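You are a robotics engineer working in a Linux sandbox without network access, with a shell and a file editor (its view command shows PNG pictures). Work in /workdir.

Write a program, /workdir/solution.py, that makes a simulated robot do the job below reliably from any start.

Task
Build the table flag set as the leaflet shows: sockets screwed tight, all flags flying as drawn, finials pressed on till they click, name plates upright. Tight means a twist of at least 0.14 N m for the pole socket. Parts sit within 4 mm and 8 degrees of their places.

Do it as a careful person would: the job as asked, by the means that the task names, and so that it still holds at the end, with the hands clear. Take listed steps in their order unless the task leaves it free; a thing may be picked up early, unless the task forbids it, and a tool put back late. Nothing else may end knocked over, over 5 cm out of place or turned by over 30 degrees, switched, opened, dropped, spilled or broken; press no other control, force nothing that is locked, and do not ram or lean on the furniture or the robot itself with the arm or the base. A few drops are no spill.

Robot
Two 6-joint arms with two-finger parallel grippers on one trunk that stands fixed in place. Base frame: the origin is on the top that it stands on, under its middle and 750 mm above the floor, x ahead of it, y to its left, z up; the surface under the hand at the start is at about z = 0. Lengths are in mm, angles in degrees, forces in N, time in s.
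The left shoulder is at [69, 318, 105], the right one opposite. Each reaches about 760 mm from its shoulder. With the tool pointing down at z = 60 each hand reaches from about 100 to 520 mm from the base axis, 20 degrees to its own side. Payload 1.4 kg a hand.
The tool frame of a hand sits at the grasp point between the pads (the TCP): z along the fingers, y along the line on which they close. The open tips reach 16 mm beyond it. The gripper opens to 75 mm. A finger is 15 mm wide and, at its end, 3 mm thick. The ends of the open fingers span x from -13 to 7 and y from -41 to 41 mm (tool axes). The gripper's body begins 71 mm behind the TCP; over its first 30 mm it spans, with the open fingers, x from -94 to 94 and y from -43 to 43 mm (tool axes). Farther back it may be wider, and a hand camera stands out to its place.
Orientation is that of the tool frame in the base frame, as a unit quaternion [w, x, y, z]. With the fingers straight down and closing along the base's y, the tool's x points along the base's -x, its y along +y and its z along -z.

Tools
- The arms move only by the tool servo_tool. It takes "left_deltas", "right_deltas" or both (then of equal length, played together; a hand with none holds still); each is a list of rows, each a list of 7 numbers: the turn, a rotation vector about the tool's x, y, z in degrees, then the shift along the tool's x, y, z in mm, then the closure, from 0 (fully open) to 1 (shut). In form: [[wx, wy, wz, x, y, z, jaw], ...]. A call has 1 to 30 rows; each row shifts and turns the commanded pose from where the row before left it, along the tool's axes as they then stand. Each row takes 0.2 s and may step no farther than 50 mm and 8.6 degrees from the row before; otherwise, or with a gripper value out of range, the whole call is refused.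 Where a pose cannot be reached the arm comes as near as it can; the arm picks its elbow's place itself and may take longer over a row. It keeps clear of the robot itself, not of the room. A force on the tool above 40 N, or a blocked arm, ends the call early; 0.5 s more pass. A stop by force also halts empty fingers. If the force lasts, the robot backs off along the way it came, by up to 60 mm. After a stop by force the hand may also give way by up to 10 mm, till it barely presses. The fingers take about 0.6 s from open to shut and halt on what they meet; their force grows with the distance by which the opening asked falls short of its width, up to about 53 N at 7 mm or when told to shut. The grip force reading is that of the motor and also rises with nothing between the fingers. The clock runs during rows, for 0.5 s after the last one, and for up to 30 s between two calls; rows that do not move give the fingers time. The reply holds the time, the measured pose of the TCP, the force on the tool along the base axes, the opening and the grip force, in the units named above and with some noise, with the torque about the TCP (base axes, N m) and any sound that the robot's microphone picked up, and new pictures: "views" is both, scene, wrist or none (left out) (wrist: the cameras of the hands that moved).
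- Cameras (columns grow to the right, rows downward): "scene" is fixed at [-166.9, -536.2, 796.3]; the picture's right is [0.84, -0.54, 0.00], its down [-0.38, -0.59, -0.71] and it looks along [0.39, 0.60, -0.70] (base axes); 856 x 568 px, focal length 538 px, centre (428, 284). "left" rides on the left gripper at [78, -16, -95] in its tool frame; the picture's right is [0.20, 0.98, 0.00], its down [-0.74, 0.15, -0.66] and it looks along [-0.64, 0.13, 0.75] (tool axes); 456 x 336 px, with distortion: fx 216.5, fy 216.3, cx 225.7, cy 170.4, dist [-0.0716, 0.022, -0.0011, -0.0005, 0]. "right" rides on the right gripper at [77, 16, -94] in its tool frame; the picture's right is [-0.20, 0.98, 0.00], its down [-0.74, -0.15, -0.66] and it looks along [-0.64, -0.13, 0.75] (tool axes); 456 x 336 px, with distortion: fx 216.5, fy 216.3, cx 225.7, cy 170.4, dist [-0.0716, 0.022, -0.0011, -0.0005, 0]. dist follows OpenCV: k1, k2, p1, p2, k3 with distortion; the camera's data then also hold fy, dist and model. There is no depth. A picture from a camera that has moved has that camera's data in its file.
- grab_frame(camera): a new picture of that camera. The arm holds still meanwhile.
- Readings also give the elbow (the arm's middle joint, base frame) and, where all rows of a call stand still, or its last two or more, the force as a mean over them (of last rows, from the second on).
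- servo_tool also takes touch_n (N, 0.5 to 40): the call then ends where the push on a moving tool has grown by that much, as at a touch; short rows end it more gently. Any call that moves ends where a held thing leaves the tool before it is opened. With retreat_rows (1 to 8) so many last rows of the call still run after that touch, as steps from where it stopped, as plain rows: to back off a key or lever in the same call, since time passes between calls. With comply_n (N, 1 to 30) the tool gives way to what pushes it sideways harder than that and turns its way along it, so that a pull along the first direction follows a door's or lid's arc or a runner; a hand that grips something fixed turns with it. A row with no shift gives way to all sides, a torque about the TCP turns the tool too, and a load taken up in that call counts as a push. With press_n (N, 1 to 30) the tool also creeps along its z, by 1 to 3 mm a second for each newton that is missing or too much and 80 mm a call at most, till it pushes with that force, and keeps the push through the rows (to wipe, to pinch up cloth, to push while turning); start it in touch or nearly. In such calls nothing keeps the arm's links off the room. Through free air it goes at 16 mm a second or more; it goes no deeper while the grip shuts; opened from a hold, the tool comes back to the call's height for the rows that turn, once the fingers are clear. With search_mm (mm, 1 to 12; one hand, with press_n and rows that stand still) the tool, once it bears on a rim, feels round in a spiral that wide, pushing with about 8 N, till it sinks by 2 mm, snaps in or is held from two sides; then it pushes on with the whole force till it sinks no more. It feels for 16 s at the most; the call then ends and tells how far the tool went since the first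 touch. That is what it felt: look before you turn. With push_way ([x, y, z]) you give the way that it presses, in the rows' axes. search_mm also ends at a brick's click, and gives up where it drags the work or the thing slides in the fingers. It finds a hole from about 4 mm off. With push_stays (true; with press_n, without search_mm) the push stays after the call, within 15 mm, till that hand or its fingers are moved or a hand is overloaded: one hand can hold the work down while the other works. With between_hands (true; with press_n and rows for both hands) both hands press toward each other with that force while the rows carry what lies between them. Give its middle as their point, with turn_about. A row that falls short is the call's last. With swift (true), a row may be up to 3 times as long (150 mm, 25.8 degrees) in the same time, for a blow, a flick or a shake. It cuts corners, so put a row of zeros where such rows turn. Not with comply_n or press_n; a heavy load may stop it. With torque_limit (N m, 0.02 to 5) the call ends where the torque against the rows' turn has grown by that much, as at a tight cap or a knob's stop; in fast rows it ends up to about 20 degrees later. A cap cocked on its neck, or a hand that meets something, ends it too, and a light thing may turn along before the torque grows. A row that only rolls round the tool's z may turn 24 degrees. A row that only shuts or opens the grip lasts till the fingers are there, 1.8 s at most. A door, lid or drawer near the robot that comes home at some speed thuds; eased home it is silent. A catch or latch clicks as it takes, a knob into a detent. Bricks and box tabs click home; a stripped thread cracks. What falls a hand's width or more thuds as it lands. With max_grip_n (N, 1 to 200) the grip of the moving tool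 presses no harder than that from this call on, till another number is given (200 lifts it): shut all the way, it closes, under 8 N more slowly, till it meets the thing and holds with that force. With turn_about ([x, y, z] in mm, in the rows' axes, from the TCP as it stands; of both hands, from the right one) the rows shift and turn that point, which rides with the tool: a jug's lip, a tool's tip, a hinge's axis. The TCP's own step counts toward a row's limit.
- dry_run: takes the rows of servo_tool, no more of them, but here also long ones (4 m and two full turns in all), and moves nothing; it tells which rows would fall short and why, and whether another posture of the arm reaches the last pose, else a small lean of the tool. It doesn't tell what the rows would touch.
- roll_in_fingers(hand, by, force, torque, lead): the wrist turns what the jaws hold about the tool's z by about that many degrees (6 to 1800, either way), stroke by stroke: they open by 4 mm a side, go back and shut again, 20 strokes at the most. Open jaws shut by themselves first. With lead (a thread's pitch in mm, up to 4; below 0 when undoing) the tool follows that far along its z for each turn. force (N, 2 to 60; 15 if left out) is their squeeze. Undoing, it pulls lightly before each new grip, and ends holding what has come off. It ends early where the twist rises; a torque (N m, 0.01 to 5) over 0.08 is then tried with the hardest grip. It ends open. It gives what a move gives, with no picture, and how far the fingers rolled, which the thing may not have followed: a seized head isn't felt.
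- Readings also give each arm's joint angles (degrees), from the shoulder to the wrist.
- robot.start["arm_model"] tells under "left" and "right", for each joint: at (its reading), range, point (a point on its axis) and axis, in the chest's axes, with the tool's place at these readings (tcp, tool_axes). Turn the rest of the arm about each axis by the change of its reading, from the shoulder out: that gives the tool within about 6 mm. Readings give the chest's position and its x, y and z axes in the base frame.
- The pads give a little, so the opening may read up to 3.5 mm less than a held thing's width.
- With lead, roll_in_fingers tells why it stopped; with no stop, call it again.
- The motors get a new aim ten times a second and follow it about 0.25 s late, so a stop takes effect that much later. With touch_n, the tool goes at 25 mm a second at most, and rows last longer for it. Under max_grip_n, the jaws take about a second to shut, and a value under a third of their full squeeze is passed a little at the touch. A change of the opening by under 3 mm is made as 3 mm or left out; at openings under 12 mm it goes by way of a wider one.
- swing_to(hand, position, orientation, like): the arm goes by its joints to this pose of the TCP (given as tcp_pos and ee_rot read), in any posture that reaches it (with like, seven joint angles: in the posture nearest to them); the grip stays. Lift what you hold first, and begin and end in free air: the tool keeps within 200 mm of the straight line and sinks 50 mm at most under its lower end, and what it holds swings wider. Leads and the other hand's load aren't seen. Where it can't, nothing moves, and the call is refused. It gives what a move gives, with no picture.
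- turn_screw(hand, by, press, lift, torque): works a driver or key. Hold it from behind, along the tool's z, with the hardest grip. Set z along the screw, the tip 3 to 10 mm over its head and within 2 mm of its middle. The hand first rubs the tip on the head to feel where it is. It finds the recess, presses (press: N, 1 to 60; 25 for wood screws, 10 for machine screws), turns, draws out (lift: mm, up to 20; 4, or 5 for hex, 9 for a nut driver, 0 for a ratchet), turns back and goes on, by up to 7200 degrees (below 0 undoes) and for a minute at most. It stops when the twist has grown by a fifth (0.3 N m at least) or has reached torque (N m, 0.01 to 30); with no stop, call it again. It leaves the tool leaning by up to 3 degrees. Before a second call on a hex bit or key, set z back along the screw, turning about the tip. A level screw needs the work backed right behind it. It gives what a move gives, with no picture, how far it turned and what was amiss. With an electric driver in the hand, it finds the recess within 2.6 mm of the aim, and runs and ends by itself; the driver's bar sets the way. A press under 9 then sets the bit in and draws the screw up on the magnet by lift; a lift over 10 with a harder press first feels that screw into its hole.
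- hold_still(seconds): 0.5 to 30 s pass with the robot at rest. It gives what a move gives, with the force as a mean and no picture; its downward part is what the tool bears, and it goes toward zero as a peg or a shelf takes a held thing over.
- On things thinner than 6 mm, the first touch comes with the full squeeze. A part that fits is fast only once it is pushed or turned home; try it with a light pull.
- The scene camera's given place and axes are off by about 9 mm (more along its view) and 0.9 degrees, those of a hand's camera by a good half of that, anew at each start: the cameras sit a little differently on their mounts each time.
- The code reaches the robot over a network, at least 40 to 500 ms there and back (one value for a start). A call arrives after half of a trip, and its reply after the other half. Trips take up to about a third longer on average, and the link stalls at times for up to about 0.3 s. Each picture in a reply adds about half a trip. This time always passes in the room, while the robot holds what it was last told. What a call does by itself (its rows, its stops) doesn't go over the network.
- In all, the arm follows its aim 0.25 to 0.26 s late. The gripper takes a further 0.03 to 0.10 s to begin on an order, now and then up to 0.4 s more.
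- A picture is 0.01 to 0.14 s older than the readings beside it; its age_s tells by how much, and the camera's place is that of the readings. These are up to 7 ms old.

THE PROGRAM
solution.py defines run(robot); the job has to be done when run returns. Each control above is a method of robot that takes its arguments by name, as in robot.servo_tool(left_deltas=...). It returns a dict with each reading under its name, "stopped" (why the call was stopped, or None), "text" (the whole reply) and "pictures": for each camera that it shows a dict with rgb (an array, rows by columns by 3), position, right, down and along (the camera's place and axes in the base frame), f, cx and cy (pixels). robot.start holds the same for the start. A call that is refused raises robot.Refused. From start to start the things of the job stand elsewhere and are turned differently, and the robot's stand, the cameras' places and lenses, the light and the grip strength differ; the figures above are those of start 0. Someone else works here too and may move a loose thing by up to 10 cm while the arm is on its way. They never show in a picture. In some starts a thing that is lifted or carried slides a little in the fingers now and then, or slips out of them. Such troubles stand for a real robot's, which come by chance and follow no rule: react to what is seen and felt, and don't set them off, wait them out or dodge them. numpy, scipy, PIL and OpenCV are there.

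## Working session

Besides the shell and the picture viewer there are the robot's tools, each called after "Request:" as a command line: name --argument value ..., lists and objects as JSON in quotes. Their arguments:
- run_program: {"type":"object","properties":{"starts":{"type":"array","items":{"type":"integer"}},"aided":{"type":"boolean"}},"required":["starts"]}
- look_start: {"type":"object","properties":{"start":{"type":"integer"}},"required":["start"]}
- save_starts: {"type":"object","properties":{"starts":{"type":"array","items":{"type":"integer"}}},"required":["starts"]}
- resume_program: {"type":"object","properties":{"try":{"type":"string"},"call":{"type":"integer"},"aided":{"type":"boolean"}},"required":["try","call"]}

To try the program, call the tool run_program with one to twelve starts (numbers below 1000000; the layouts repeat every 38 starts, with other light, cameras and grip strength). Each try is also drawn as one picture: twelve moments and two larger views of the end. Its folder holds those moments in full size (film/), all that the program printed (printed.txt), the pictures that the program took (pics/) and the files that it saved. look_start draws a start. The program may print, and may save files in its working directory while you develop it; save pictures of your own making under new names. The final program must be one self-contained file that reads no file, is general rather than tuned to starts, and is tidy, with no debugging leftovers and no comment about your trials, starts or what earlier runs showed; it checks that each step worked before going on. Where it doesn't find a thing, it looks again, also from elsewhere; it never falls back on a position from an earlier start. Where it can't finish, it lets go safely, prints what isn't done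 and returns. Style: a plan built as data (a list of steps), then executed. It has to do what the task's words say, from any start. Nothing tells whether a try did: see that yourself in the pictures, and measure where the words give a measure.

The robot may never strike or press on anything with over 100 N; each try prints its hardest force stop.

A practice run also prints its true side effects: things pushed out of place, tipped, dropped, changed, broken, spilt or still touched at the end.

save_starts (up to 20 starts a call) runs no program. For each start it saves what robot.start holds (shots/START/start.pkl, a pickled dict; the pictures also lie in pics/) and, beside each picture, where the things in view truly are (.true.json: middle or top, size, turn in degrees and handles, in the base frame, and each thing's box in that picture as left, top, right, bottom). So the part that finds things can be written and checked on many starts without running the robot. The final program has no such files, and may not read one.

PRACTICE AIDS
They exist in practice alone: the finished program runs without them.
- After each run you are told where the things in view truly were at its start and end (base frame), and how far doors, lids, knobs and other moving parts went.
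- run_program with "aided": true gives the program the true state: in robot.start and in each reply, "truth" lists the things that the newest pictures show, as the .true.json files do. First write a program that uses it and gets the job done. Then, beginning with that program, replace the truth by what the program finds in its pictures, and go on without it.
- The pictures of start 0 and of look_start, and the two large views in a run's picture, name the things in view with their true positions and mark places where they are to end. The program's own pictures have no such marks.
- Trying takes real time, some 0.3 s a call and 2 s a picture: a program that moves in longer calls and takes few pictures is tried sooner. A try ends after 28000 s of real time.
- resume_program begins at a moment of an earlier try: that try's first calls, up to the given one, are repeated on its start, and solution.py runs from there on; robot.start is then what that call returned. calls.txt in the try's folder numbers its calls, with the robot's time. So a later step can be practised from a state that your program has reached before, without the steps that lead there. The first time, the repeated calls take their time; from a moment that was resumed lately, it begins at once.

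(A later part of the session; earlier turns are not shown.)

```bash
cd /workdir && cat > t99.py <<'EOF'
import build; build.build((),'S.py')
from vv import *
import glob,re
# all in-hand views: which would flip, and colour agreement before/after
run='041_start56'
cs=[c for c in calls(run) if vload(run,c).held is not None][:3]
ims=[]
for c in cs:
    v=vload(run,c); t=v.held
    print(c,t.kind.name,agreement(t.kind,t.pose[None],[v]))
    ims.append(shot(v,t.middle(),70,330,[t],f'{c}'))
cv2.imwrite('v/a.png',mont(ims,3))
EOF
python t99.py; grep -c "has slid" runs/04[01]_*/out.txt | tr '\n' ' '; grep -h -A1 "has slid" runs/04[01]_*/out.txt | grep -v "^--" | paste - - | cut -c1-150
```

```text
88 German flag [-0.17]
92 German flag [-0.09]
100 German flag [-0.1]
runs/040_start63/out.txt:2 runs/040_start66/out.txt:1 runs/040_start67/out.txt:2 runs/040_start68/out.txt:0 runs/040_start69/out.txt:5 runs/040_start70/out.txt:1 runs/040_start71/out.txt:1 runs/040_start72/out.txt:0 runs/040_start73/out.txt:2 runs/040_start75/out.txt:3 runs/040_start76/out.txt:3 runs/040_start77/out.txt:3 runs/041_start56/out.txt:1 runs/041_start60/out.txt:1 runs/041_start63/out.txt:1 runs/041_start67/out.txt:1 runs/041_start68/out.txt:1 runs/041_start69/out.txt:5 runs/041_start72/out.txt:1 runs/041_start73/out.txt:0 runs/041_start74/out.txt:5 runs/041_start75/out.txt:3 runs/041_start77/out.txt:0 runs/041_start78/out.txt:2 the pole has slid in the fingers (0.50)	    in hand: width 6.9 support 0.89 n 97 [-3.17  0.07  0.88  0.42 -0.67  0.15] [0.16 0.11 0.19 0.08 0.13 0.98]
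the pole has slid in the fingers (0.65)	    in hand: width 6.8 support 0.90 n 78 [ 6.69  0.18 -5.5   0.77 -6.31 -0.12] [1.1  0.24 0.91 0.28 1.34 0.93]
the pole has slid in the fingers (0.58)	    in hand: width 7.0 support 0.83 n 90 [-3.87  0.47 -3.87  0.31  0.08 -0.01] [0.23 0.13 0.26 0.15 0.31 0.98]
the socket has slid in the fingers (0.53)	    in hand: width 17.6 support 0.91 n 156 [ 0.59 -0.07  2.11  0.62 -2.47 -0.21] [0.23 0.13 0.09 0.25 0.55 0
the pole has slid in the fingers (0.46)	    in hand: width 6.8 support 0.62 n 85 [-3.77  0.26 -8.43  0.11 -0.36  0.01] [0.12 0.14 0.17 0.1  0.08 0.95]
the pole has slid in the fingers (0.57)	    in hand: width 7.1 support 0.70 n 103 [ 3.38 -0.96  2.57 -0.46 -8.68  0.07] [0.26 0.16 0.66 0.18 0.27 0.97
the pole has slid in the fingers (0.71)	    in hand: width 7.1 support 0.84 n 101 [-1.77 -0.28 -5.73 -1.19 -0.54 -0.09] [0.2  0.13 0.25 0.11 0.21 0.96
the pole has slid in the fingers (0.59)	    in hand: width 7.1 support 0.74 n 96 [-6.31  0.32 -3.23  0.51 10.65 -0.09] [0.14 0.12 0.12 0.18 0.12 0.94]
the pole has slid in the fingers (0.46)	    in hand: width 6.9 support 0.65 n 101 [ 2.63  0.08 -4.39 -0.23  1.43  0.06] [0.16 0.13 0.12 0.09 0.12 0.95
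the pole has slid in the fingers (0.48)	    in hand: width 6.9 support 0.84 n 108 [-0.33 -0.62  7.57  0.1   1.71  0.02] [0.13 0.12 0.09 0.09 0.09 0.98
the Chinese flag has slid in the fingers (0.32)	    in hand: width 13.3 support 0.93 n 94 [ -4.36   0.02   1.05  -1.25 -17.91   3.7 ] [0.47 0.15 0.54 
the pole has slid in the fingers (0.53)	    in hand: width 7.0 support 0.98 n 86 [-4.65  0.68 -2.43  0.57 -0.17  0.36] [0.49 0.16 0.69 0.17 0.57 0.97]
the pole has slid in the fingers (0.63)	    in hand: width 7.0 support 0.75 n 91 [-0.78 -0.43 -1.88 -1.09  0.15  0.14] [0.09 0.13 0.1  0.1  0.05 0.93]
the German flag has slid in the fingers (0.62)	    in hand: width 14.4 support 0.94 n 169 [ 5.96  0.12  0.99  0.13 -0.79 -8.41] [0.29 0.14 0.1  0.2  0
the socket has slid in the fingers (0.36)	    in hand: width 17.0 support 0.86 n 158 [ 0.02  0.17 -2.31 -0.13  1.64  0.02] [0.29 0.14 0.09 0.29 0.71 0
the finial has slid in the fingers (0.48)	    in hand: width 15.3 support 0.67 n 112 [-3.81 -0.22  0.83 -0.17  7.92 -0.09] [0.54 0.18 0.14 0.57 0.62 0
the Germany plate has slid in the fingers (0.68)	    in hand: width 3.1 support 0.96 n 34 [-0.83  0.53 -6.86 -0.21 -1.93 -0.18] [0.49 0.26 1.83 0.29 0
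the pole has slid in the fingers (0.57)	    in hand: width 7.2 support 0.69 n 96 [-3.51  0.83 -7.77  0.64 -0.66  0.44] [0.17 0.13 0.23 0.13 0.2  0.98]
the pole has slid in the fingers (0.58)	    in hand: width 7.2 support 0.80 n 97 [-0.41  0.96  1.61 -0.84 -1.5  -0.26] [0.17 0.12 0.18 0.13 0.2  0.98]
the pole has slid in the fingers (0.63)	    in hand: width 7.2 support 0.84 n 109 [ 1.77 -0.45  5.1  -0.16  1.46  0.09] [0.14 0.13 0.13 0.1  0.11 0.97
the pole has slid in the fingers (0.55)	    in hand: width 7.0 support 0.69 n 106 [-3.88 -0.32 -5.71 -1.36 -1.58 -0.11] [0.16 0.13 0.15 0.11 0.16 0.96
the German flag has slid in the fingers (0.66)	    in hand: width 14.0 support 0.80 n 96 [ 1.38 -0.32  0.44 -0.02  0.26 11.07] [0.56 0.19 0.19 0.38 0.
the office flag has slid in the fingers (0.25)	    in hand: width 60.3 support 0.71 n 205 [-1.17 -0.58  1.33  1.62  1.77 -1.76] [0.09 0.12 0.11 0.24 0
the German flag has slid in the fingers (0.55)	    in hand: width 13.8 support 0.86 n 106 [  -0.67   -0.26   -7.29    0.99 -178.37   -0.71] [0.29 0.26
the Chinese flag has slid in the fingers (0.63)	    in hand: width 13.3 support 0.86 n 121 [-2.33 -0.23 -2.02 -0.92  5.63 -1.66] [0.28 0.14 0.32 0.16 
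the Chinese flag has slid in the fingers (0.45)	    in hand: width 13.8 support 0.68 n 138 [ 0.85  0.02  0.86 -0.56 -0.3   1.34] [0.19 0.1  0.12 0.1  
the socket has slid in the fingers (0.71)	    in hand: width 16.9 support 0.98 n 123 [ 2.7  -0.02 -1.67  0.48  6.42 -0.17] [0.33 0.12 0.2  0.45 0.31 0
the office flag has slid in the fingers (0.45)	    in hand: width 14.3 support 0.78 n 51 [ 0.01 -0.23  2.07 -0.36 -5.73 -2.45] [1.34 0.24 0.19 0.61 2.
the socket has slid in the fingers (0.49)	    in hand: width 16.3 support 0.94 n 193 [ 0.22 -0.12 -2.86 -0.02 -0.1  -0.39] [0.24 0.12 0.06 0.22 0.18 0
the German flag has slid in the fingers (0.73)	    in hand: width 13.6 support 0.88 n 135 [ 0.26  0.1   0.59  0.08 -0.67 19.13] [0.42 0.16 0.15 0.28 0
the finial has slid in the fingers (0.73)	    in hand: width 15.4 support 0.96 n 111 [-2.02  0.17  0.4  -1.28  9.28  0.2 ] [0.68 0.16 0.3  0.47 0.5  0
the finial has slid in the fingers (0.73)	    in hand: width 15.4 support 0.95 n 110 [-1.22 -0.13  0.29 -0.96  8.53  0.  ] [0.65 0.15 0.32 0.49 0.5  0
the finial has slid in the fingers (0.74)	    in hand: width 15.4 support 0.95 n 111 [-1.05 -0.13  0.92 -1.04  6.86  0.05] [0.66 0.15 0.32 0.47 0.5  0
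the socket has slid in the fingers (0.62)	    in hand: width 16.3 support 0.75 n 179 [ 4.96  0.35  1.22 -0.32  7.38  0.3 ] [0.3  0.14 0.07 0.3  0.23 0
the Chinese flag has slid in the fingers (0.32)	    in hand: width 13.4 support 0.52 n 99 [ 6.3   0.29  1.99 -0.68 -8.94  1.05] [0.6  0.21 0.29 0.39 0
the Chinese flag has slid in the fingers (0.34)	    in hand: width 13.4 support 0.50 n 81 [ -0.88  -0.57  -0.09  -0.15 -13.89   1.86] [0.71 0.25 0.2  
the German flag has slid in the fingers (0.21)	    in hand: width 0.9 support 0.37 n 103 [  -5.66    0.29    2.59   -0.24 -104.45    1.15] [0.92 0.19 
the Chinese flag has slid in the fingers (0.37)	    in hand: width 13.2 support 0.81 n 138 [-6.41  0.14  0.74  0.27 -4.75 -2.93] [0.23 0.08 0.23 0.13 
the Chinese flag has slid in the fingers (0.25)	    in hand: width 13.2 support 0.48 n 106 [-8.35 -0.08 -2.36  1.09  4.11  3.43] [0.59 0.18 0.75 0.3  
the socket has slid in the fingers (0.36)	    in hand: width 16.3 support 0.87 n 168 [-0.24  0.36 -3.92 -0.7   1.64 -0.26] [0.3  0.14 0.07 0.28 0.39 0
the finial has slid in the fingers (0.73)	    in hand: width 15.6 support 0.96 n 120 [-1.74 -0.01  0.14 -0.76  7.61  0.13] [0.51 0.13 0.24 0.41 0.41 0
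the finial has slid in the fingers (0.54)	    in hand: width 15.6 support 0.70 n 112 [-3.75 -0.45 -0.15 -0.62 12.65 -0.27] [0.77 0.16 0.41 0.56 0.58 0
the socket has slid in the fingers (0.45)	    in hand: width 17.0 support 0.96 n 148 [-0.73  0.3   3.53 -1.45 -2.7  -0.09] [0.26 0.15 0.39 0.51 0.31 0
the German flag has slid in the fingers (0.40)	    in hand: width 13.1 support 0.58 n 170 [ -5.94   0.64  -3.79   0.5   -6.42 -24.14] [0.4  0.17 0.1  
```

View /workdir/v/a.png

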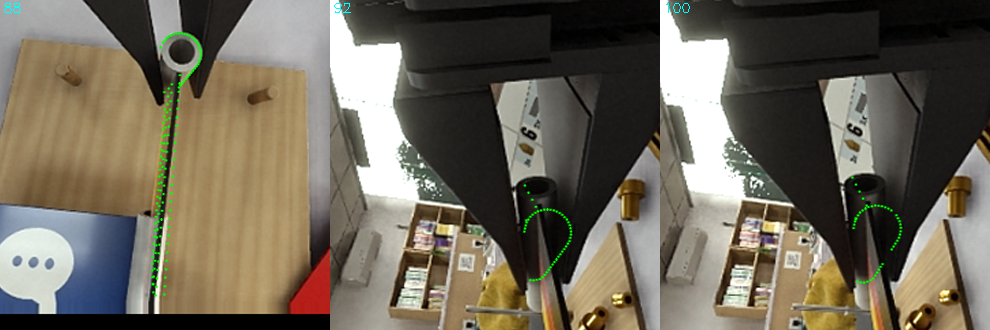

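```bash
cd /workdir && cat > e23.py <<'EOF'
from ed import *
sub('l_handling','''np.column_stack(grid((-3, 3), [0], (-3, 3), [0], range(30, 331, 25), [0]))])''','''np.column_stack(grid((-3, 3), [0], (-3, 3), [0], range(30, 331, 25) if kind in (SOCKET, FINIAL) else (-28, 28), [0]))])''')
EOF
python e23.py
cat > x6.py <<'EOF'
# experiments by start number
N=int(os.getcwd().split('start')[-1]) if 'start' in os.getcwd() else 0
_make_plan=make_plan
CAP_CLOCK=1300
if N in (56,60,74): LAST_STAGE=2
elif N==72: LAST_STAGE=3; CAP_CLOCK=1500
else:
    def make_plan(): return [s for s in _make_plan() if s.stage in (0,1,7)]
    def fly_flag(*a): pass
    _pick=pick; DROPPED=set(); RNG=np.random.default_rng(N)
    def pick(cell,thing,move,views,rise):
        _pick(cell,thing,move,views,rise); arm=move.arm
        if thing.kind.name in DROPPED: return
        DROPPED.add(thing.kind.name)
        ms=list(itertools.islice(resting_moves(cell,thing,[(arm,arm.grips,arm.grasp[None],np.zeros(1))],thing.kind.rests[0],[0]),8))
        m=ms[RNG.integers(len(ms))]
        if N in (63,79):
            print('EXP table stop'); set_down(cell,m,LIFT); return
        print('EXP let fall at',m.goal[:3,3])
        cell.go(arm,arm.solve(shift(z=35)@m.goal@arm.grasp))
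        arm.glide(shift(z=RNG.uniform(25,70))@m.goal@turn(X,RNG.choice((-15,15)))@arm.grasp,8)
        arm.opening=14; arm.drive([arm.aim]*3); arm.opening=0; arm.drive([arm.aim]*4)
        check_grip(arm)
EOF
python build.py dev.py x3.py x6.py && python -c "import ast;ast.parse(open('solution.py').read())"
```

```text
(no output)
```

Request:
run_program --starts '[63,79,80,81,82,83,84,85,72,56,60,74]' --aided true

```text
start 63: the program ran to its end; ended at 514 s after 259 calls; force stops 0; side effects: none; picture: runs/042_start63/film.png
truly, at the start (base frame, mm): flag set base middle [250.0, 120.0, 17.0], turned -155.0 degrees; flag pole middle [238.0, 465.0, 87.0], turned -90.0 degrees; chinese table flag middle [206.0, -112.0, 37.0], turned 147.0 degrees; flag pole middle [298.0, 465.0, 87.0], turned -90.0 degrees; office flag middle [330.0, -300.0, 29.0], turned 3.0 degrees; flag pole middle [358.0, 465.0, 87.0], turned -90.0 degrees; german table flag middle [221.0, -184.0, 12.0], turned -59.0 degrees; china name plate middle [292.0, -272.0, 25.0], turned 8.0 degrees; germany name plate middle [287.0, -238.0, 25.0], turned 8.0 degrees; pole socket middle [341.0, 502.0, 21.0], turned -4.0 degrees; finial middle [244.0, 519.0, 8.0], turned 90.0 degrees; pole socket middle [185.0, 514.0, 14.0], turned 135.0 degrees; finial middle [245.0, 306.0, 17.0], turned 87.0 degrees; pole socket middle [431.0, 321.0, 12.0], turned -3.0 degrees; finial middle [353.0, 262.0, 9.0], turned -37.0 degrees; yellow lead middle [453.0, -285.0, 7.0]
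truly, at the end (base frame, mm): flag set base middle [250.0, 120.0, 17.0], turned -155.0 degrees; flag pole middle [238.0, 465.0, 87.0], turned -90.0 degrees; chinese table flag middle [206.0, -112.0, 37.0], turned 147.0 degrees; flag pole middle [298.0, 465.0, 87.0], turned -90.0 degrees; office flag middle [330.0, -300.0, 29.0], turned 3.0 degrees; flag pole middle [358.0, 465.0, 87.0], turned -90.0 degrees; german table flag middle [221.0, -184.0, 12.0], turned -59.0 degrees; china name plate middle [323.0, 187.0, 39.0], turned 24.0 degrees; germany name plate middle [138.0, 102.0, 39.0], turned -156.0 degrees; pole socket middle [341.0, 502.0, 21.0], turned -4.0 degrees; finial middle [244.0, 519.0, 8.0], turned 90.0 degrees; pole socket middle [185.0, 514.0, 14.0], turned 135.0 degrees; finial middle [245.0, 306.0, 17.0], turned 87.0 degrees; pole socket middle [431.0, 321.0, 12.0], turned -3.0 degrees; finial middle [353.0, 262.0, 9.0], turned -37.0 degrees; pole board middle [298.0, 395.0, 18.0], turned -90.0 degrees
0 left; 0 troubles

start 79: the program ran to its end; ended at 514 s after 272 calls; force stops 0; side effects: none; picture: runs/042_start79/film.png
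truly, at the start (base frame, mm): flag set base middle [250.0, -97.0, 17.0], turned -167.0 degrees; flag pole middle [241.0, 265.0, 87.0], turned -89.0 degrees; chinese table flag middle [358.0, -352.0, 37.0], turned -90.0 degrees; flag pole middle [298.0, 265.0, 87.0], turned -90.0 degrees; office flag middle [386.0, -248.0, 8.0], turned -88.0 degrees; flag pole middle [358.0, 265.0, 87.0], turned -90.0 degrees; german table flag middle [266.0, -392.0, 12.0], turned 170.0 degrees; china name plate middle [298.0, -485.0, 25.0], turned 0.0 degrees; germany name plate middle [298.0, -450.0, 25.0], turned 0.0 degrees; pole socket middle [129.0, 206.0, 12.0], turned 11.0 degrees; finial middle [413.0, 222.0, 8.0], turned -87.0 degrees; pole socket middle [243.0, 110.0, 20.0], turned -162.0 degrees; finial middle [258.0, 174.0, 16.0], turned -120.0 degrees; pole socket middle [391.0, 137.0, 20.0], turned -155.0 degrees; finial middle [246.0, 300.0, 16.0], turned 123.0 degrees; yellow plug middle [453.0, -275.0, 12.0], turned 89.0 degrees
truly, at the end (base frame, mm): flag set base middle [250.0, -97.0, 17.0], turned -167.0 degrees; flag pole middle [241.0, 265.0, 87.0], turned -89.0 degrees; chinese table flag middle [358.0, -352.0, 37.0], turned -90.0 degrees; flag pole middle [298.0, 265.0, 87.0], turned -90.0 degrees; office flag middle [386.0, -248.0, 8.0], turned -88.0 degrees; flag pole middle [358.0, 265.0, 87.0], turned -90.0 degrees; german table flag middle [266.0, -392.0, 12.0], turned 170.0 degrees; china name plate middle [335.0, -46.0, 39.0], turned 13.0 degrees; germany name plate middle [136.0, -92.0, 39.0], turned 13.0 degrees; pole socket middle [129.0, 206.0, 12.0], turned 11.0 degrees; finial middle [413.0, 222.0, 8.0], turned -87.0 degrees; pole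 socket middle [243.0, 110.0, 20.0], turned -162.0 degrees; finial middle [258.0, 174.0, 16.0], turned -120.0 degrees; pole socket middle [391.0, 137.0, 20.0], turned -155.0 degrees; finial middle [246.0, 300.0, 16.0], turned 123.0 degrees; yellow t-shirt middle [434.0, 454.0, 50.0], its own corners (two of the hem, then the upper outer ends) [[476.0, 549.0, 6.0], [458.0, 520.0, 6.0], [395.0, 551.0, 34.0], [408.0, 549.0, 8.0]], the middle of its top edge [412.0, 396.0, 84.0], 12% lying open
0 left; 0 troubles

start 80: the program ran to its end; ended at 722 s after 338 calls; force stops 0; side effects: none; picture: runs/042_start80/film.png
truly, at the start (base frame, mm): flag set base middle [318.0, -200.0, 17.0], turned -90.0 degrees; flag pole middle [288.0, 165.0, 87.0], turned -90.0 degrees; chinese table flag middle [457.0, -472.0, 13.0], turned 93.0 degrees; flag pole middle [348.0, 165.0, 87.0], turned -90.0 degrees; office flag middle [277.0, -469.0, 12.0], turned 129.0 degrees; flag pole middle [408.0, 165.0, 87.0], turned -90.0 degrees; german table flag middle [346.0, -450.0, 37.0], turned -91.0 degrees; china name plate middle [343.0, -582.0, 25.0], turned -1.0 degrees; germany name plate middle [343.0, -548.0, 25.0], turned -1.0 degrees; pole socket middle [341.0, 95.0, 20.0], turned -99.0 degrees; finial middle [466.0, 23.0, 8.0], turned -20.0 degrees; pole socket middle [382.0, 0.0, 22.0], turned 132.0 degrees; finial middle [409.0, 131.0, 16.0], turned 74.0 degrees; pole socket middle [238.0, 66.0, 16.0], turned -152.0 degrees; finial middle [445.0, 70.0, 16.0], turned 130.0 degrees; yellow t-shirt middle [484.0, 354.0, 50.0], its own corners (two of the hem, then the upper outer ends) [[526.0, 449.0, 6.0], [508.0, 420.0, 6.0], [445.0, 451.0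, 34.0], [458.0, 449.0, 8.0]], the middle of its top edge [462.0, 296.0, 84.0], 12% lying open
truly, at the end (base frame, mm): flag set base middle [318.0, -200.0, 17.0], turned -90.0 degrees; flag pole middle [288.0, 165.0, 87.0], turned -90.0 degrees; chinese table flag middle [457.0, -472.0, 13.0], turned 93.0 degrees; flag pole middle [348.0, 165.0, 87.0], turned -90.0 degrees; office flag middle [277.0, -468.0, 12.0], turned 129.0 degrees; flag pole middle [408.0, 165.0, 87.0], turned -90.0 degrees; german table flag middle [346.0, -449.0, 37.0], turned -91.0 degrees; china name plate middle [288.0, -105.0, 39.0], turned 90.0 degrees; germany name plate middle [288.0, -309.0, 43.0], turned -90.0 degrees; finial middle [409.0, 131.0, 16.0], turned 74.0 degrees; pole socket middle [238.0, 66.0, 16.0], turned -152.0 degrees; flag board middle [345.0, -492.0, 21.0], turned -91.0 degrees; yellow t-shirt middle [484.0, 354.0, 50.0], its own corners (two of the hem, then the upper outer ends) [[526.0, 449.0, 6.0], [508.0, 420.0, 6.0], [445.0, 451.0, 34.0], [458.0, 449.0, 8.0]], the middle of its top edge [462.0, 296.0, 84.0], 12% lying open; shirt basket middle [478.0, 350.0, 30.0], turned -90.0 degrees; yellow plug middle [502.0, -376.0, 12.0], turned 85.0 degrees; blue plug middle [535.0, -407.0, 11.0], turned 0.0 degrees
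0 left; 3 troubles

start 81: the program ran to its end; ended at 586 s after 313 calls; force stops 0; side effects: none; picture: runs/042_start81/film.png
truly, at the start (base frame, mm): flag set base middle [269.0, 95.0, 17.0], turned 176.0 degrees; flag pole middle [288.0, 365.0, 87.0], turned -90.0 degrees; chinese table flag middle [438.0, -270.0, 12.0], turned 88.0 degrees; flag pole middle [348.0, 365.0, 87.0], turned -90.0 degrees; office flag middle [303.0, -262.0, 37.0], turned -106.0 degrees; flag pole middle [408.0, 365.0, 87.0], turned -90.0 degrees; german table flag middle [209.0, -170.0, 6.0], turned -154.0 degrees; china name plate middle [340.0, -385.0, 25.0], turned -1.0 degrees; germany name plate middle [341.0, -350.0, 25.0], turned -1.0 degrees; pole socket middle [263.0, 251.0, 20.0], turned 29.0 degrees; finial middle [280.0, 332.0, 16.0], turned -44.0 degrees; pole socket middle [236.0, 384.0, 15.0], turned 138.0 degrees; finial middle [313.0, 249.0, 16.0], turned 50.0 degrees; pole socket middle [326.0, 292.0, 22.0], turned -90.0 degrees; finial middle [465.0, 337.0, 8.0], turned -13.0 degrees; pole board middle [348.0, 295.0, 18.0], turned -90.0 degrees
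truly, at the end (base frame, mm): flag set base middle [269.0, 95.0, 17.0], turned 176.0 degrees; flag pole middle [288.0, 365.0, 87.0], turned -90.0 degrees; chinese table flag middle [438.0, -270.0, 12.0], turned 88.0 degrees; flag pole middle [348.0, 365.0, 87.0], turned -90.0 degrees; office flag middle [303.0, -262.0, 37.0], turned -106.0 degrees; flag pole middle [408.0, 365.0, 87.0], turned -90.0 degrees; german table flag middle [208.0, -170.0, 6.0], turned -155.0 degrees; china name plate middle [366.0, 118.0, 39.0], turned 175.0 degrees; germany name plate middle [162.0, 132.0, 39.0], turned 176.0 degrees; pole socket middle [263.0, 251.0, 20.0], turned 29.0 degrees; finial middle [280.0, 332.0, 16.0], turned -44.0 degrees; pole socket middle [236.0, 384.0, 15.0], turned 138.0 degrees; finial middle [313.0, 249.0, 16.0], turned 50.0 degrees; pole socket middle [326.0, 292.0, 22.0], turned -90.0 degrees; finial middle [465.0, 337.0, 8.0], turned -13.0 degrees; flag board middle [342.0, -295.0, 21.0], turned -91.0 degrees
0 left; 2 troubles

start 82: the program ran to its end; ended at 1416 s after 704 calls; force stops 0; side effects: none; picture: runs/042_start82/film.png
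truly, at the start (base frame, mm): flag set base middle [285.0, 109.0, 17.0], turned -2.0 degrees; flag pole middle [288.0, 365.0, 87.0], turned -90.0 degrees; chinese table flag middle [431.0, -426.0, 9.0], turned 94.0 degrees; flag pole middle [348.0, 365.0, 87.0], turned -90.0 degrees; office flag middle [286.0, -239.0, 37.0], turned -82.0 degrees; flag pole middle [408.0, 365.0, 87.0], turned -90.0 degrees; german table flag middle [347.0, -287.0, 37.0], turned 63.0 degrees; china name plate middle [334.0, -388.0, 25.0], turned -7.0 degrees; germany name plate middle [339.0, -353.0, 25.0], turned -7.0 degrees; pole socket middle [230.0, 354.0, 12.0], turned -154.0 degrees; finial middle [280.0, 191.0, 17.0], turned -25.0 degrees; pole socket middle [193.0, 285.0, 12.0], turned 24.0 degrees; finial middle [369.0, 214.0, 16.0], turned 86.0 degrees; pole socket middle [468.0, 298.0, 14.0], turned 49.0 degrees; finial middle [320.0, 270.0, 16.0], turned -18.0 degrees; pole board middle [348.0, 295.0, 18.0], turned -90.0 degrees
truly, at the end (base frame, mm): flag set base middle [285.0, 109.0, 17.0], turned -2.0 degrees; flag pole middle [288.0, 365.0, 87.0], turned -90.0 degrees; chinese table flag middle [431.0, -425.0, 9.0], turned 94.0 degrees; flag pole middle [348.0, 365.0, 87.0], turned -90.0 degrees; office flag middle [286.0, -238.0, 37.0], turned -82.0 degrees; flag pole middle [408.0, 365.0, 87.0], turned -90.0 degrees; german table flag middle [347.0, -286.0, 37.0], turned 63.0 degrees; china name plate middle [393.0, 75.0, 39.0], turned -2.0 degrees; germany name plate middle [269.0, -45.0, 2.0], turned -73.0 degrees; pole socket middle [230.0, 354.0, 12.0], turned -154.0 degrees; pole socket middle [193.0, 285.0, 12.0], turned 24.0 degrees; pole board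 middle [348.0, 295.0, 18.0], turned -90.0 degrees; flag board middle [346.0, -297.0, 21.0], turned -97.0 degrees; yellow t-shirt middle [484.0, 554.0, 50.0], its own corners (two of the hem, then the upper outer ends) [[526.0, 649.0, 6.0], [508.0, 620.0, 6.0], [445.0, 651.0, 34.0], [458.0, 649.0, 8.0]], the middle of its top edge [462.0, 496.0, 84.0], 12% lying open; shirt basket middle [478.0, 550.0, 30.0], turned -90.0 degrees; yellow lead middle [503.0, -385.0, 7.0]
1 left; 7 troubles

start 83: the program ran to its end; ended at 636 s after 332 calls; force stops 0; side effects: none; picture: runs/042_start83/film.png
truly, at the start (base frame, mm): flag set base middle [281.0, -149.0, 17.0], turned 178.0 degrees; flag pole middle [288.0, 165.0, 87.0], turned -90.0 degrees; chinese table flag middle [446.0, -571.0, 8.0], turned 90.0 degrees; flag pole middle [348.0, 165.0, 87.0], turned -90.0 degrees; office flag middle [92.0, -460.0, 4.0], turned 45.0 degrees; flag pole middle [408.0, 165.0, 87.0], turned -90.0 degrees; german table flag middle [320.0, -466.0, 37.0], turned 66.0 degrees; china name plate middle [315.0, -578.0, 25.0], turned -15.0 degrees; germany name plate middle [323.0, -544.0, 25.0], turned -15.0 degrees; pole socket middle [243.0, -8.0, 17.0], turned -166.0 degrees; finial middle [441.0, 198.0, 17.0], turned -19.0 degrees; pole socket middle [348.0, 25.0, 27.0], turned -90.0 degrees; finial middle [228.0, 166.0, 8.0], turned -61.0 degrees; pole socket middle [441.0, -43.0, 12.0], turned -84.0 degrees; finial middle [202.0, 60.0, 8.0], turned -1.0 degrees; yellow t-shirt middle [484.0, 354.0, 50.0], its own corners (two of the hem, then the upper outer ends) [[526.0, 449.0, 6.0], [508.0, 420.0, 6.0], [445.0, 451.0, 34.0], [458.0, 449.0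, 8.0]], the middle of its top edge [462.0, 296.0, 84.0], 12% lying open
truly, at the end (base frame, mm): flag set base middle [281.0, -149.0, 17.0], turned 178.0 degrees; flag pole middle [288.0, 165.0, 87.0], turned -90.0 degrees; chinese table flag middle [446.0, -571.0, 8.0], turned 90.0 degrees; flag pole middle [348.0, 165.0, 87.0], turned -90.0 degrees; office flag middle [92.0, -460.0, 4.0], turned 45.0 degrees; flag pole middle [408.0, 165.0, 87.0], turned -90.0 degrees; german table flag middle [320.0, -465.0, 37.0], turned 66.0 degrees; china name plate middle [377.0, -123.0, 39.0], turned 178.0 degrees; germany name plate middle [172.0, -115.0, 39.0], turned -3.0 degrees; pole socket middle [243.0, -8.0, 17.0], turned -166.0 degrees; finial middle [441.0, 198.0, 17.0], turned -19.0 degrees; finial middle [228.0, 166.0, 8.0], turned -61.0 degrees; flag board middle [337.0, -490.0, 21.0], turned -105.0 degrees; yellow t-shirt middle [484.0, 354.0, 50.0], its own corners (two of the hem, then the upper outer ends) [[526.0, 449.0, 6.0], [508.0, 420.0, 6.0], [445.0, 451.0, 34.0], [458.0, 449.0, 8.0]], the middle of its top edge [462.0, 296.0, 84.0], 12% lying open; shirt basket middle [478.0, 350.0, 30.0], turned -90.0 degrees; yellow plug middle [503.0, -375.0, 12.0], turned 89.0 degrees
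0 left; 2 troubles

start 84: the program ran to its end; ended at 380 s after 207 calls; force stops 0; side effects: none; picture: runs/042_start84/film.png
truly, at the start (base frame, mm): flag set base middle [277.0, -59.0, 17.0], turned 177.0 degrees; flag pole middle [288.0, 365.0, 87.0], turned -90.0 degrees; chinese table flag middle [422.0, -216.0, 37.0], turned -4.0 degrees; flag pole middle [348.0, 365.0, 87.0], turned -90.0 degrees; office flag middle [380.0, -431.0, 4.0], turned -8.0 degrees; flag pole middle [408.0, 365.0, 87.0], turned -90.0 degrees; german table flag middle [333.0, -231.0, 37.0], turned -96.0 degrees; china name plate middle [320.0, -363.0, 25.0], turned -6.0 degrees; germany name plate middle [324.0, -328.0, 25.0], turned -6.0 degrees; pole socket middle [452.0, 167.0, 12.0], turned -48.0 degrees; finial middle [357.0, 215.0, 16.0], turned -149.0 degrees; pole socket middle [349.0, 302.0, 22.0], turned -110.0 degrees; finial middle [443.0, 294.0, 16.0], turned -26.0 degrees; pole socket middle [208.0, 374.0, 12.0], turned 97.0 degrees; finial middle [317.0, 397.0, 16.0], turned -37.0 degrees; flag board middle [329.0, -274.0, 21.0], turned -96.0 degrees
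truly, at the end (base frame, mm): flag set base middle [277.0, -59.0, 17.0], turned 177.0 degrees; flag pole middle [288.0, 365.0, 87.0], turned -90.0 degrees; chinese table flag middle [422.0, -216.0, 37.0], turned -4.0 degrees; flag pole middle [348.0, 365.0, 87.0], turned -90.0 degrees; office flag middle [380.0, -431.0, 4.0], turned -8.0 degrees; flag pole middle [408.0, 365.0, 87.0], turned -90.0 degrees; german table flag middle [333.0, -231.0, 37.0], turned -96.0 degrees; china name plate middle [374.0, -34.0, 39.0], turned -3.0 degrees; germany name plate middle [169.0, -24.0, 39.0], turned -3.0 degrees; pole socket middle [452.0, 167.0, 12.0], turned -48.0 degrees; finial middle [357.0, 215.0, 16.0], turned -149.0 degrees; pole socket middle [349.0, 302.0, 22.0], turned -110.0 degrees; finial middle [443.0, 294.0, 16.0], turned -26.0 degrees; pole socket middle [208.0, 374.0, 12.0], turned 97.0 degrees; finial middle [317.0, 397.0, 16.0], turned -37.0 degrees; pole board middle [348.0, 295.0, 18.0], turned -90.0 degrees
0 left; 2 troubles

start 85: the program ran to its end; ended at 598 s after 309 calls; force stops 0; side effects: none; picture: runs/042_start85/film.png
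truly, at the start (base frame, mm): flag set base middle [249.0, -44.0, 17.0], turned -164.0 degrees; flag pole middle [238.0, 315.0, 87.0], turned -92.0 degrees; chinese table flag middle [338.0, -279.0, 37.0], turned -75.0 degrees; flag pole middle [298.0, 315.0, 87.0], turned -90.0 degrees; office flag middle [192.0, -239.0, 9.0], turned 50.0 degrees; flag pole middle [358.0, 315.0, 87.0], turned -90.0 degrees; german table flag middle [299.0, -301.0, 37.0], turned -87.0 degrees; china name plate middle [305.0, -433.0, 25.0], turned 3.0 degrees; germany name plate middle [303.0, -398.0, 25.0], turned 3.0 degrees; pole socket middle [420.0, 186.0, 12.0], turned -43.0 degrees; finial middle [324.0, 281.0, 16.0], turned 81.0 degrees; pole socket middle [357.0, 94.0, 12.0], turned -111.0 degrees; finial middle [297.0, 193.0, 16.0], turned -43.0 degrees; pole socket middle [246.0, 199.0, 20.0], turned -146.0 degrees; finial middle [206.0, 371.0, 8.0], turned 87.0 degrees; yellow plug middle [453.0, -225.0, 12.0], turned 89.0 degrees
truly, at the end (base frame, mm): flag set base middle [249.0, -44.0, 17.0], turned -164.0 degrees; flag pole middle [239.0, 315.0, 87.0], turned -92.0 degrees; chinese table flag middle [338.0, -279.0, 37.0], turned -75.0 degrees; flag pole middle [298.0, 315.0, 87.0], turned -90.0 degrees; office flag middle [192.0, -238.0, 9.0], turned 50.0 degrees; flag pole middle [358.0, 315.0, 87.0], turned -90.0 degrees; german table flag middle [299.0, -300.0, 37.0], turned -88.0 degrees; china name plate middle [332.0, 10.0, 39.0], turned 15.0 degrees; germany name plate middle [136.0, -45.0, 39.0], turned -164.0 degrees; pole socket middle [420.0, 186.0, 12.0], turned -43.0 degrees; finial middle [324.0, 281.0, 16.0], turned 81.0 degrees; pole socket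 middle [357.0, 94.0, 12.0], turned -111.0 degrees; finial middle [297.0, 193.0, 16.0], turned -43.0 degrees; pole socket middle [246.0, 199.0, 20.0], turned -146.0 degrees; finial middle [206.0, 371.0, 8.0], turned 87.0 degrees; yellow t-shirt middle [434.0, 504.0, 50.0], its own corners (two of the hem, then the upper outer ends) [[476.0, 599.0, 6.0], [458.0, 570.0, 6.0], [395.0, 601.0, 34.0], [408.0, 599.0, 8.0]], the middle of its top edge [412.0, 446.0, 84.0], 12% lying open
0 left; 2 troubles

start 72: the program ran to its end; ended at 1273 s after 481 calls; force stops 0; side effects: none; picture: runs/042_start72/film.png
truly, at the start (base frame, mm): flag set base middle [316.0, 24.0, 17.0], turned 12.0 degrees; flag pole middle [288.0, 415.0, 87.0], turned -90.0 degrees; chinese table flag middle [415.0, -273.0, 37.0], turned -4.0 degrees; flag pole middle [348.0, 415.0, 87.0], turned -90.0 degrees; office flag middle [412.0, -106.0, 34.0], turned 55.0 degrees; flag pole middle [408.0, 415.0, 87.0], turned -90.0 degrees; german table flag middle [328.0, -205.0, 37.0], turned -88.0 degrees; china name plate middle [333.0, -338.0, 25.0], turned 2.0 degrees; germany name plate middle [331.0, -303.0, 25.0], turned 2.0 degrees; pole socket middle [491.0, 463.0, 13.0], turned -113.0 degrees; finial middle [385.0, 223.0, 8.0], turned -137.0 degrees; pole socket middle [209.0, 357.0, 12.0], turned 152.0 degrees; finial middle [313.0, 380.0, 16.0], turned 7.0 degrees; pole socket middle [332.0, 314.0, 22.0], turned 59.0 degrees; finial middle [355.0, 257.0, 16.0], turned -27.0 degrees; flag board middle [329.0, -248.0, 21.0], turned -88.0 degrees
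truly, at the end (base frame, mm): flag set base middle [316.0, 25.0, 17.0], turned 11.0 degrees; flag pole middle [288.0, 415.0, 87.0], turned -90.0 degrees; chinese table flag middle [415.0, -273.0, 37.0], turned -4.0 degrees; flag pole middle [348.0, 415.0, 87.0], turned -90.0 degrees; office flag middle [412.0, -106.0, 34.0], turned 55.0 degrees; flag pole middle [408.0, 415.0, 87.0], turned -90.0 degrees; german table flag middle [328.0, -205.0, 37.0], turned -88.0 degrees; china name plate middle [333.0, -338.0, 25.0], turned 2.0 degrees; germany name plate middle [331.0, -303.0, 25.0], turned 2.0 degrees; pole socket middle [385.0, 57.0, 41.0], turned -40.0 degrees; finial middle [385.0, 223.0, 8.0], turned -137.0 degrees; pole socket middle [283.0, 36.0, 41.0], turned 35.0 degrees; finial middle [313.0, 380.0, 16.0], turned 7.0 degrees; finial middle [355.0, 257.0, 16.0], turned -27.0 degrees; pole board middle [348.0, 345.0, 18.0], turned -90.0 degrees; yellow t-shirt middle [484.0, 604.0, 50.0], its own corners (two of the hem, then the upper outer ends) [[526.0, 699.0, 6.0], [508.0, 670.0, 6.0], [445.0, 701.0, 34.0], [458.0, 699.0, 8.0]], the middle of its top edge [462.0, 546.0, 84.0], 12% lying open
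0 left; 0 troubles

start 56: the program ran to its end; ended at 893 s after 426 calls; force stops 2, the hardest at 40 N; side effects: none; picture: runs/042_start56/film.png
truly, at the start (base frame, mm): flag set base middle [318.0, 9.0, 17.0], turned -168.0 degrees; flag pole middle [288.0, 365.0, 87.0], turned -90.0 degrees; chinese table flag middle [472.0, -322.0, 13.0], turned -127.0 degrees; flag pole middle [348.0, 365.0, 87.0], turned -90.0 degrees; office flag middle [308.0, -306.0, 16.0], turned -179.0 degrees; flag pole middle [408.0, 365.0, 87.0], turned -90.0 degrees; german table flag middle [348.0, -252.0, 37.0], turned -89.0 degrees; china name plate middle [348.0, -385.0, 25.0], turned 0.0 degrees; germany name plate middle [348.0, -350.0, 25.0], turned 0.0 degrees; pole socket middle [218.0, 254.0, 12.0], turned 126.0 degrees; finial middle [304.0, 331.0, 16.0], turned 129.0 degrees; pole socket middle [437.0, 140.0, 14.0], turned 64.0 degrees; finial middle [350.0, 195.0, 16.0], turned 178.0 degrees; pole socket middle [351.0, 251.0, 22.0], turned -177.0 degrees; finial middle [269.0, 194.0, 16.0], turned 56.0 degrees; pole board middle [348.0, 295.0, 18.0], turned -90.0 degrees
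truly, at the end (base frame, mm): flag set base middle [318.0, 9.0, 17.0], turned -168.0 degrees; flag pole middle [288.0, 365.0, 87.0], turned -90.0 degrees; chinese table flag middle [472.0, -322.0, 13.0], turned -127.0 degrees; flag pole middle [348.0, 365.0, 87.0], turned -90.0 degrees; office flag middle [255.0, 147.0, 49.0], turned 4.0 degrees; flag pole middle [408.0, 365.0, 87.0], turned -90.0 degrees; german table flag middle [224.0, 93.0, 8.0], turned 81.0 degrees; china name plate middle [348.0, -385.0, 25.0], turned 0.0 degrees; germany name plate middle [348.0, -350.0, 25.0], turned 0.0 degrees; pole socket middle [218.0, 254.0, 12.0], turned 126.0 degrees; finial middle [304.0, 331.0, 16.0], turned 129.0 degrees; finial middle [356.0, 207.0, 16.0], turned 167.0 degrees; pole socket middle [351.0, 248.0, 20.0], turned -142.0 degrees; finial middle [237.0, 198.0, 8.0], turned 31.0 degrees; flag board middle [348.0, -295.0, 21.0], turned -90.0 degrees; pole board middle [348.0, 295.0, 18.0], turned -90.0 degrees
1 left; 6 troubles

start 60: the program ran to its end; ended at 1453 s after 640 calls; force stops 0; side effects: none; picture: runs/042_start60/film.png
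truly, at the start (base frame, mm): flag set base middle [275.0, 2.0, 17.0], turned -136.0 degrees; flag pole middle [288.0, 365.0, 87.0], turned -90.0 degrees; chinese table flag middle [437.0, -245.0, 16.0], turned -107.0 degrees; flag pole middle [348.0, 365.0, 87.0], turned -90.0 degrees; office flag middle [288.0, -252.0, 37.0], turned -90.0 degrees; flag pole middle [408.0, 365.0, 87.0], turned -90.0 degrees; german table flag middle [387.0, -253.0, 14.0], turned 141.0 degrees; china name plate middle [348.0, -385.0, 25.0], turned 0.0 degrees; germany name plate middle [348.0, -350.0, 25.0], turned 0.0 degrees; pole socket middle [236.0, 302.0, 16.0], turned -163.0 degrees; finial middle [254.0, 348.0, 16.0], turned -108.0 degrees; pole socket middle [254.0, 423.0, 12.0], turned 47.0 degrees; finial middle [379.0, 237.0, 16.0], turned -16.0 degrees; pole socket middle [459.0, 181.0, 14.0], turned -82.0 degrees; finial middle [218.0, 201.0, 8.0], turned -155.0 degrees; pole board middle [348.0, 295.0, 18.0], turned -90.0 degrees
truly, at the end (base frame, mm): flag set base middle [275.0, 2.0, 17.0], turned -136.0 degrees; flag pole middle [288.0, 365.0, 87.0], turned -90.0 degrees; chinese table flag middle [375.0, -92.0, 7.0], turned 16.0 degrees; flag pole middle [348.0, 365.0, 87.0], turned -90.0 degrees; office flag middle [288.0, -252.0, 37.0], turned -90.0 degrees; flag pole middle [408.0, 365.0, 87.0], turned -90.0 degrees; german table flag middle [397.0, -37.0, 9.0], turned 121.0 degrees; china name plate middle [348.0, -385.0, 25.0], turned 0.0 degrees; germany name plate middle [348.0, -350.0, 25.0], turned 0.0 degrees; pole socket middle [236.0, 302.0, 16.0], turned -163.0 degrees; finial middle [254.0, 348.0, 16.0], turned -108.0 degrees; pole socket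 middle [254.0, 423.0, 12.0], turned 47.0 degrees; finial middle [379.0, 237.0, 16.0], turned -16.0 degrees; pole socket middle [459.0, 181.0, 14.0], turned -82.0 degrees; finial middle [218.0, 201.0, 8.0], turned -155.0 degrees; flag board middle [348.0, -295.0, 21.0], turned -90.0 degrees
1 left; 6 troubles

start 74: the program ran to its end; ended at 1442 s after 665 calls; force stops 1, the hardest at 43 N; side effects: flag china is still touched; flag germany is still touched; picture: runs/042_start74/film.png
truly, at the start (base frame, mm): flag set base middle [259.0, 25.0, 17.0], turned -10.0 degrees; flag pole middle [238.0, 365.0, 87.0], turned -90.0 degrees; chinese table flag middle [352.0, -257.0, 16.0], turned 139.0 degrees; flag pole middle [298.0, 365.0, 87.0], turned -90.0 degrees; office flag middle [277.0, -309.0, 15.0], turned -8.0 degrees; flag pole middle [358.0, 365.0, 87.0], turned -90.0 degrees; german table flag middle [279.0, -267.0, 16.0], turned 164.0 degrees; china name plate middle [283.0, -385.0, 25.0], turned -8.0 degrees; germany name plate middle [288.0, -350.0, 25.0], turned -8.0 degrees; pole socket middle [379.0, 233.0, 20.0], turned 132.0 degrees; finial middle [258.0, 333.0, 16.0], turned 179.0 degrees; pole socket middle [191.0, 415.0, 12.0], turned 94.0 degrees; finial middle [206.0, 206.0, 16.0], turned 119.0 degrees; pole socket middle [406.0, 353.0, 16.0], turned -12.0 degrees; finial middle [179.0, 325.0, 8.0], turned 175.0 degrees; pole board middle [298.0, 295.0, 18.0], turned -90.0 degrees
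truly, at the end (base frame, mm): flag set base middle [259.0, 25.0, 17.0], turned -10.0 degrees; flag pole middle [238.0, 365.0, 87.0], turned -90.0 degrees; chinese table flag middle [246.0, 24.0, 300.0], turned -52.0 degrees; flag pole middle [298.0, 365.0, 87.0], turned -90.0 degrees; office flag middle [340.0, 38.0, 269.0], turned 150.0 degrees; flag pole middle [358.0, 365.0, 87.0], turned -90.0 degrees; german table flag middle [323.0, 3.0, 286.0], turned -38.0 degrees; china name plate middle [284.0, -385.0, 25.0], turned -8.0 degrees; germany name plate middle [288.0, -350.0, 25.0], turned -8.0 degrees; pole socket middle [379.0, 233.0, 20.0], turned 132.0 degrees; finial middle [206.0, 206.0, 16.0], turned 119.0 degrees; pole socket middle [406.0, 353.0, 16.0], turned -12.0 degrees; leaflet middle [553.0, 80.0, 133.0], turned -90.0 degrees; yellow plug middle [453.0, -175.0, 12.0], turned 89.0 degrees; blue plug middle [487.0, -205.0, 11.0], turned 2.0 degrees; grey plug middle [521.0, -185.0, 11.0], turned 2.0 degrees
1 left; 5 troubles
```

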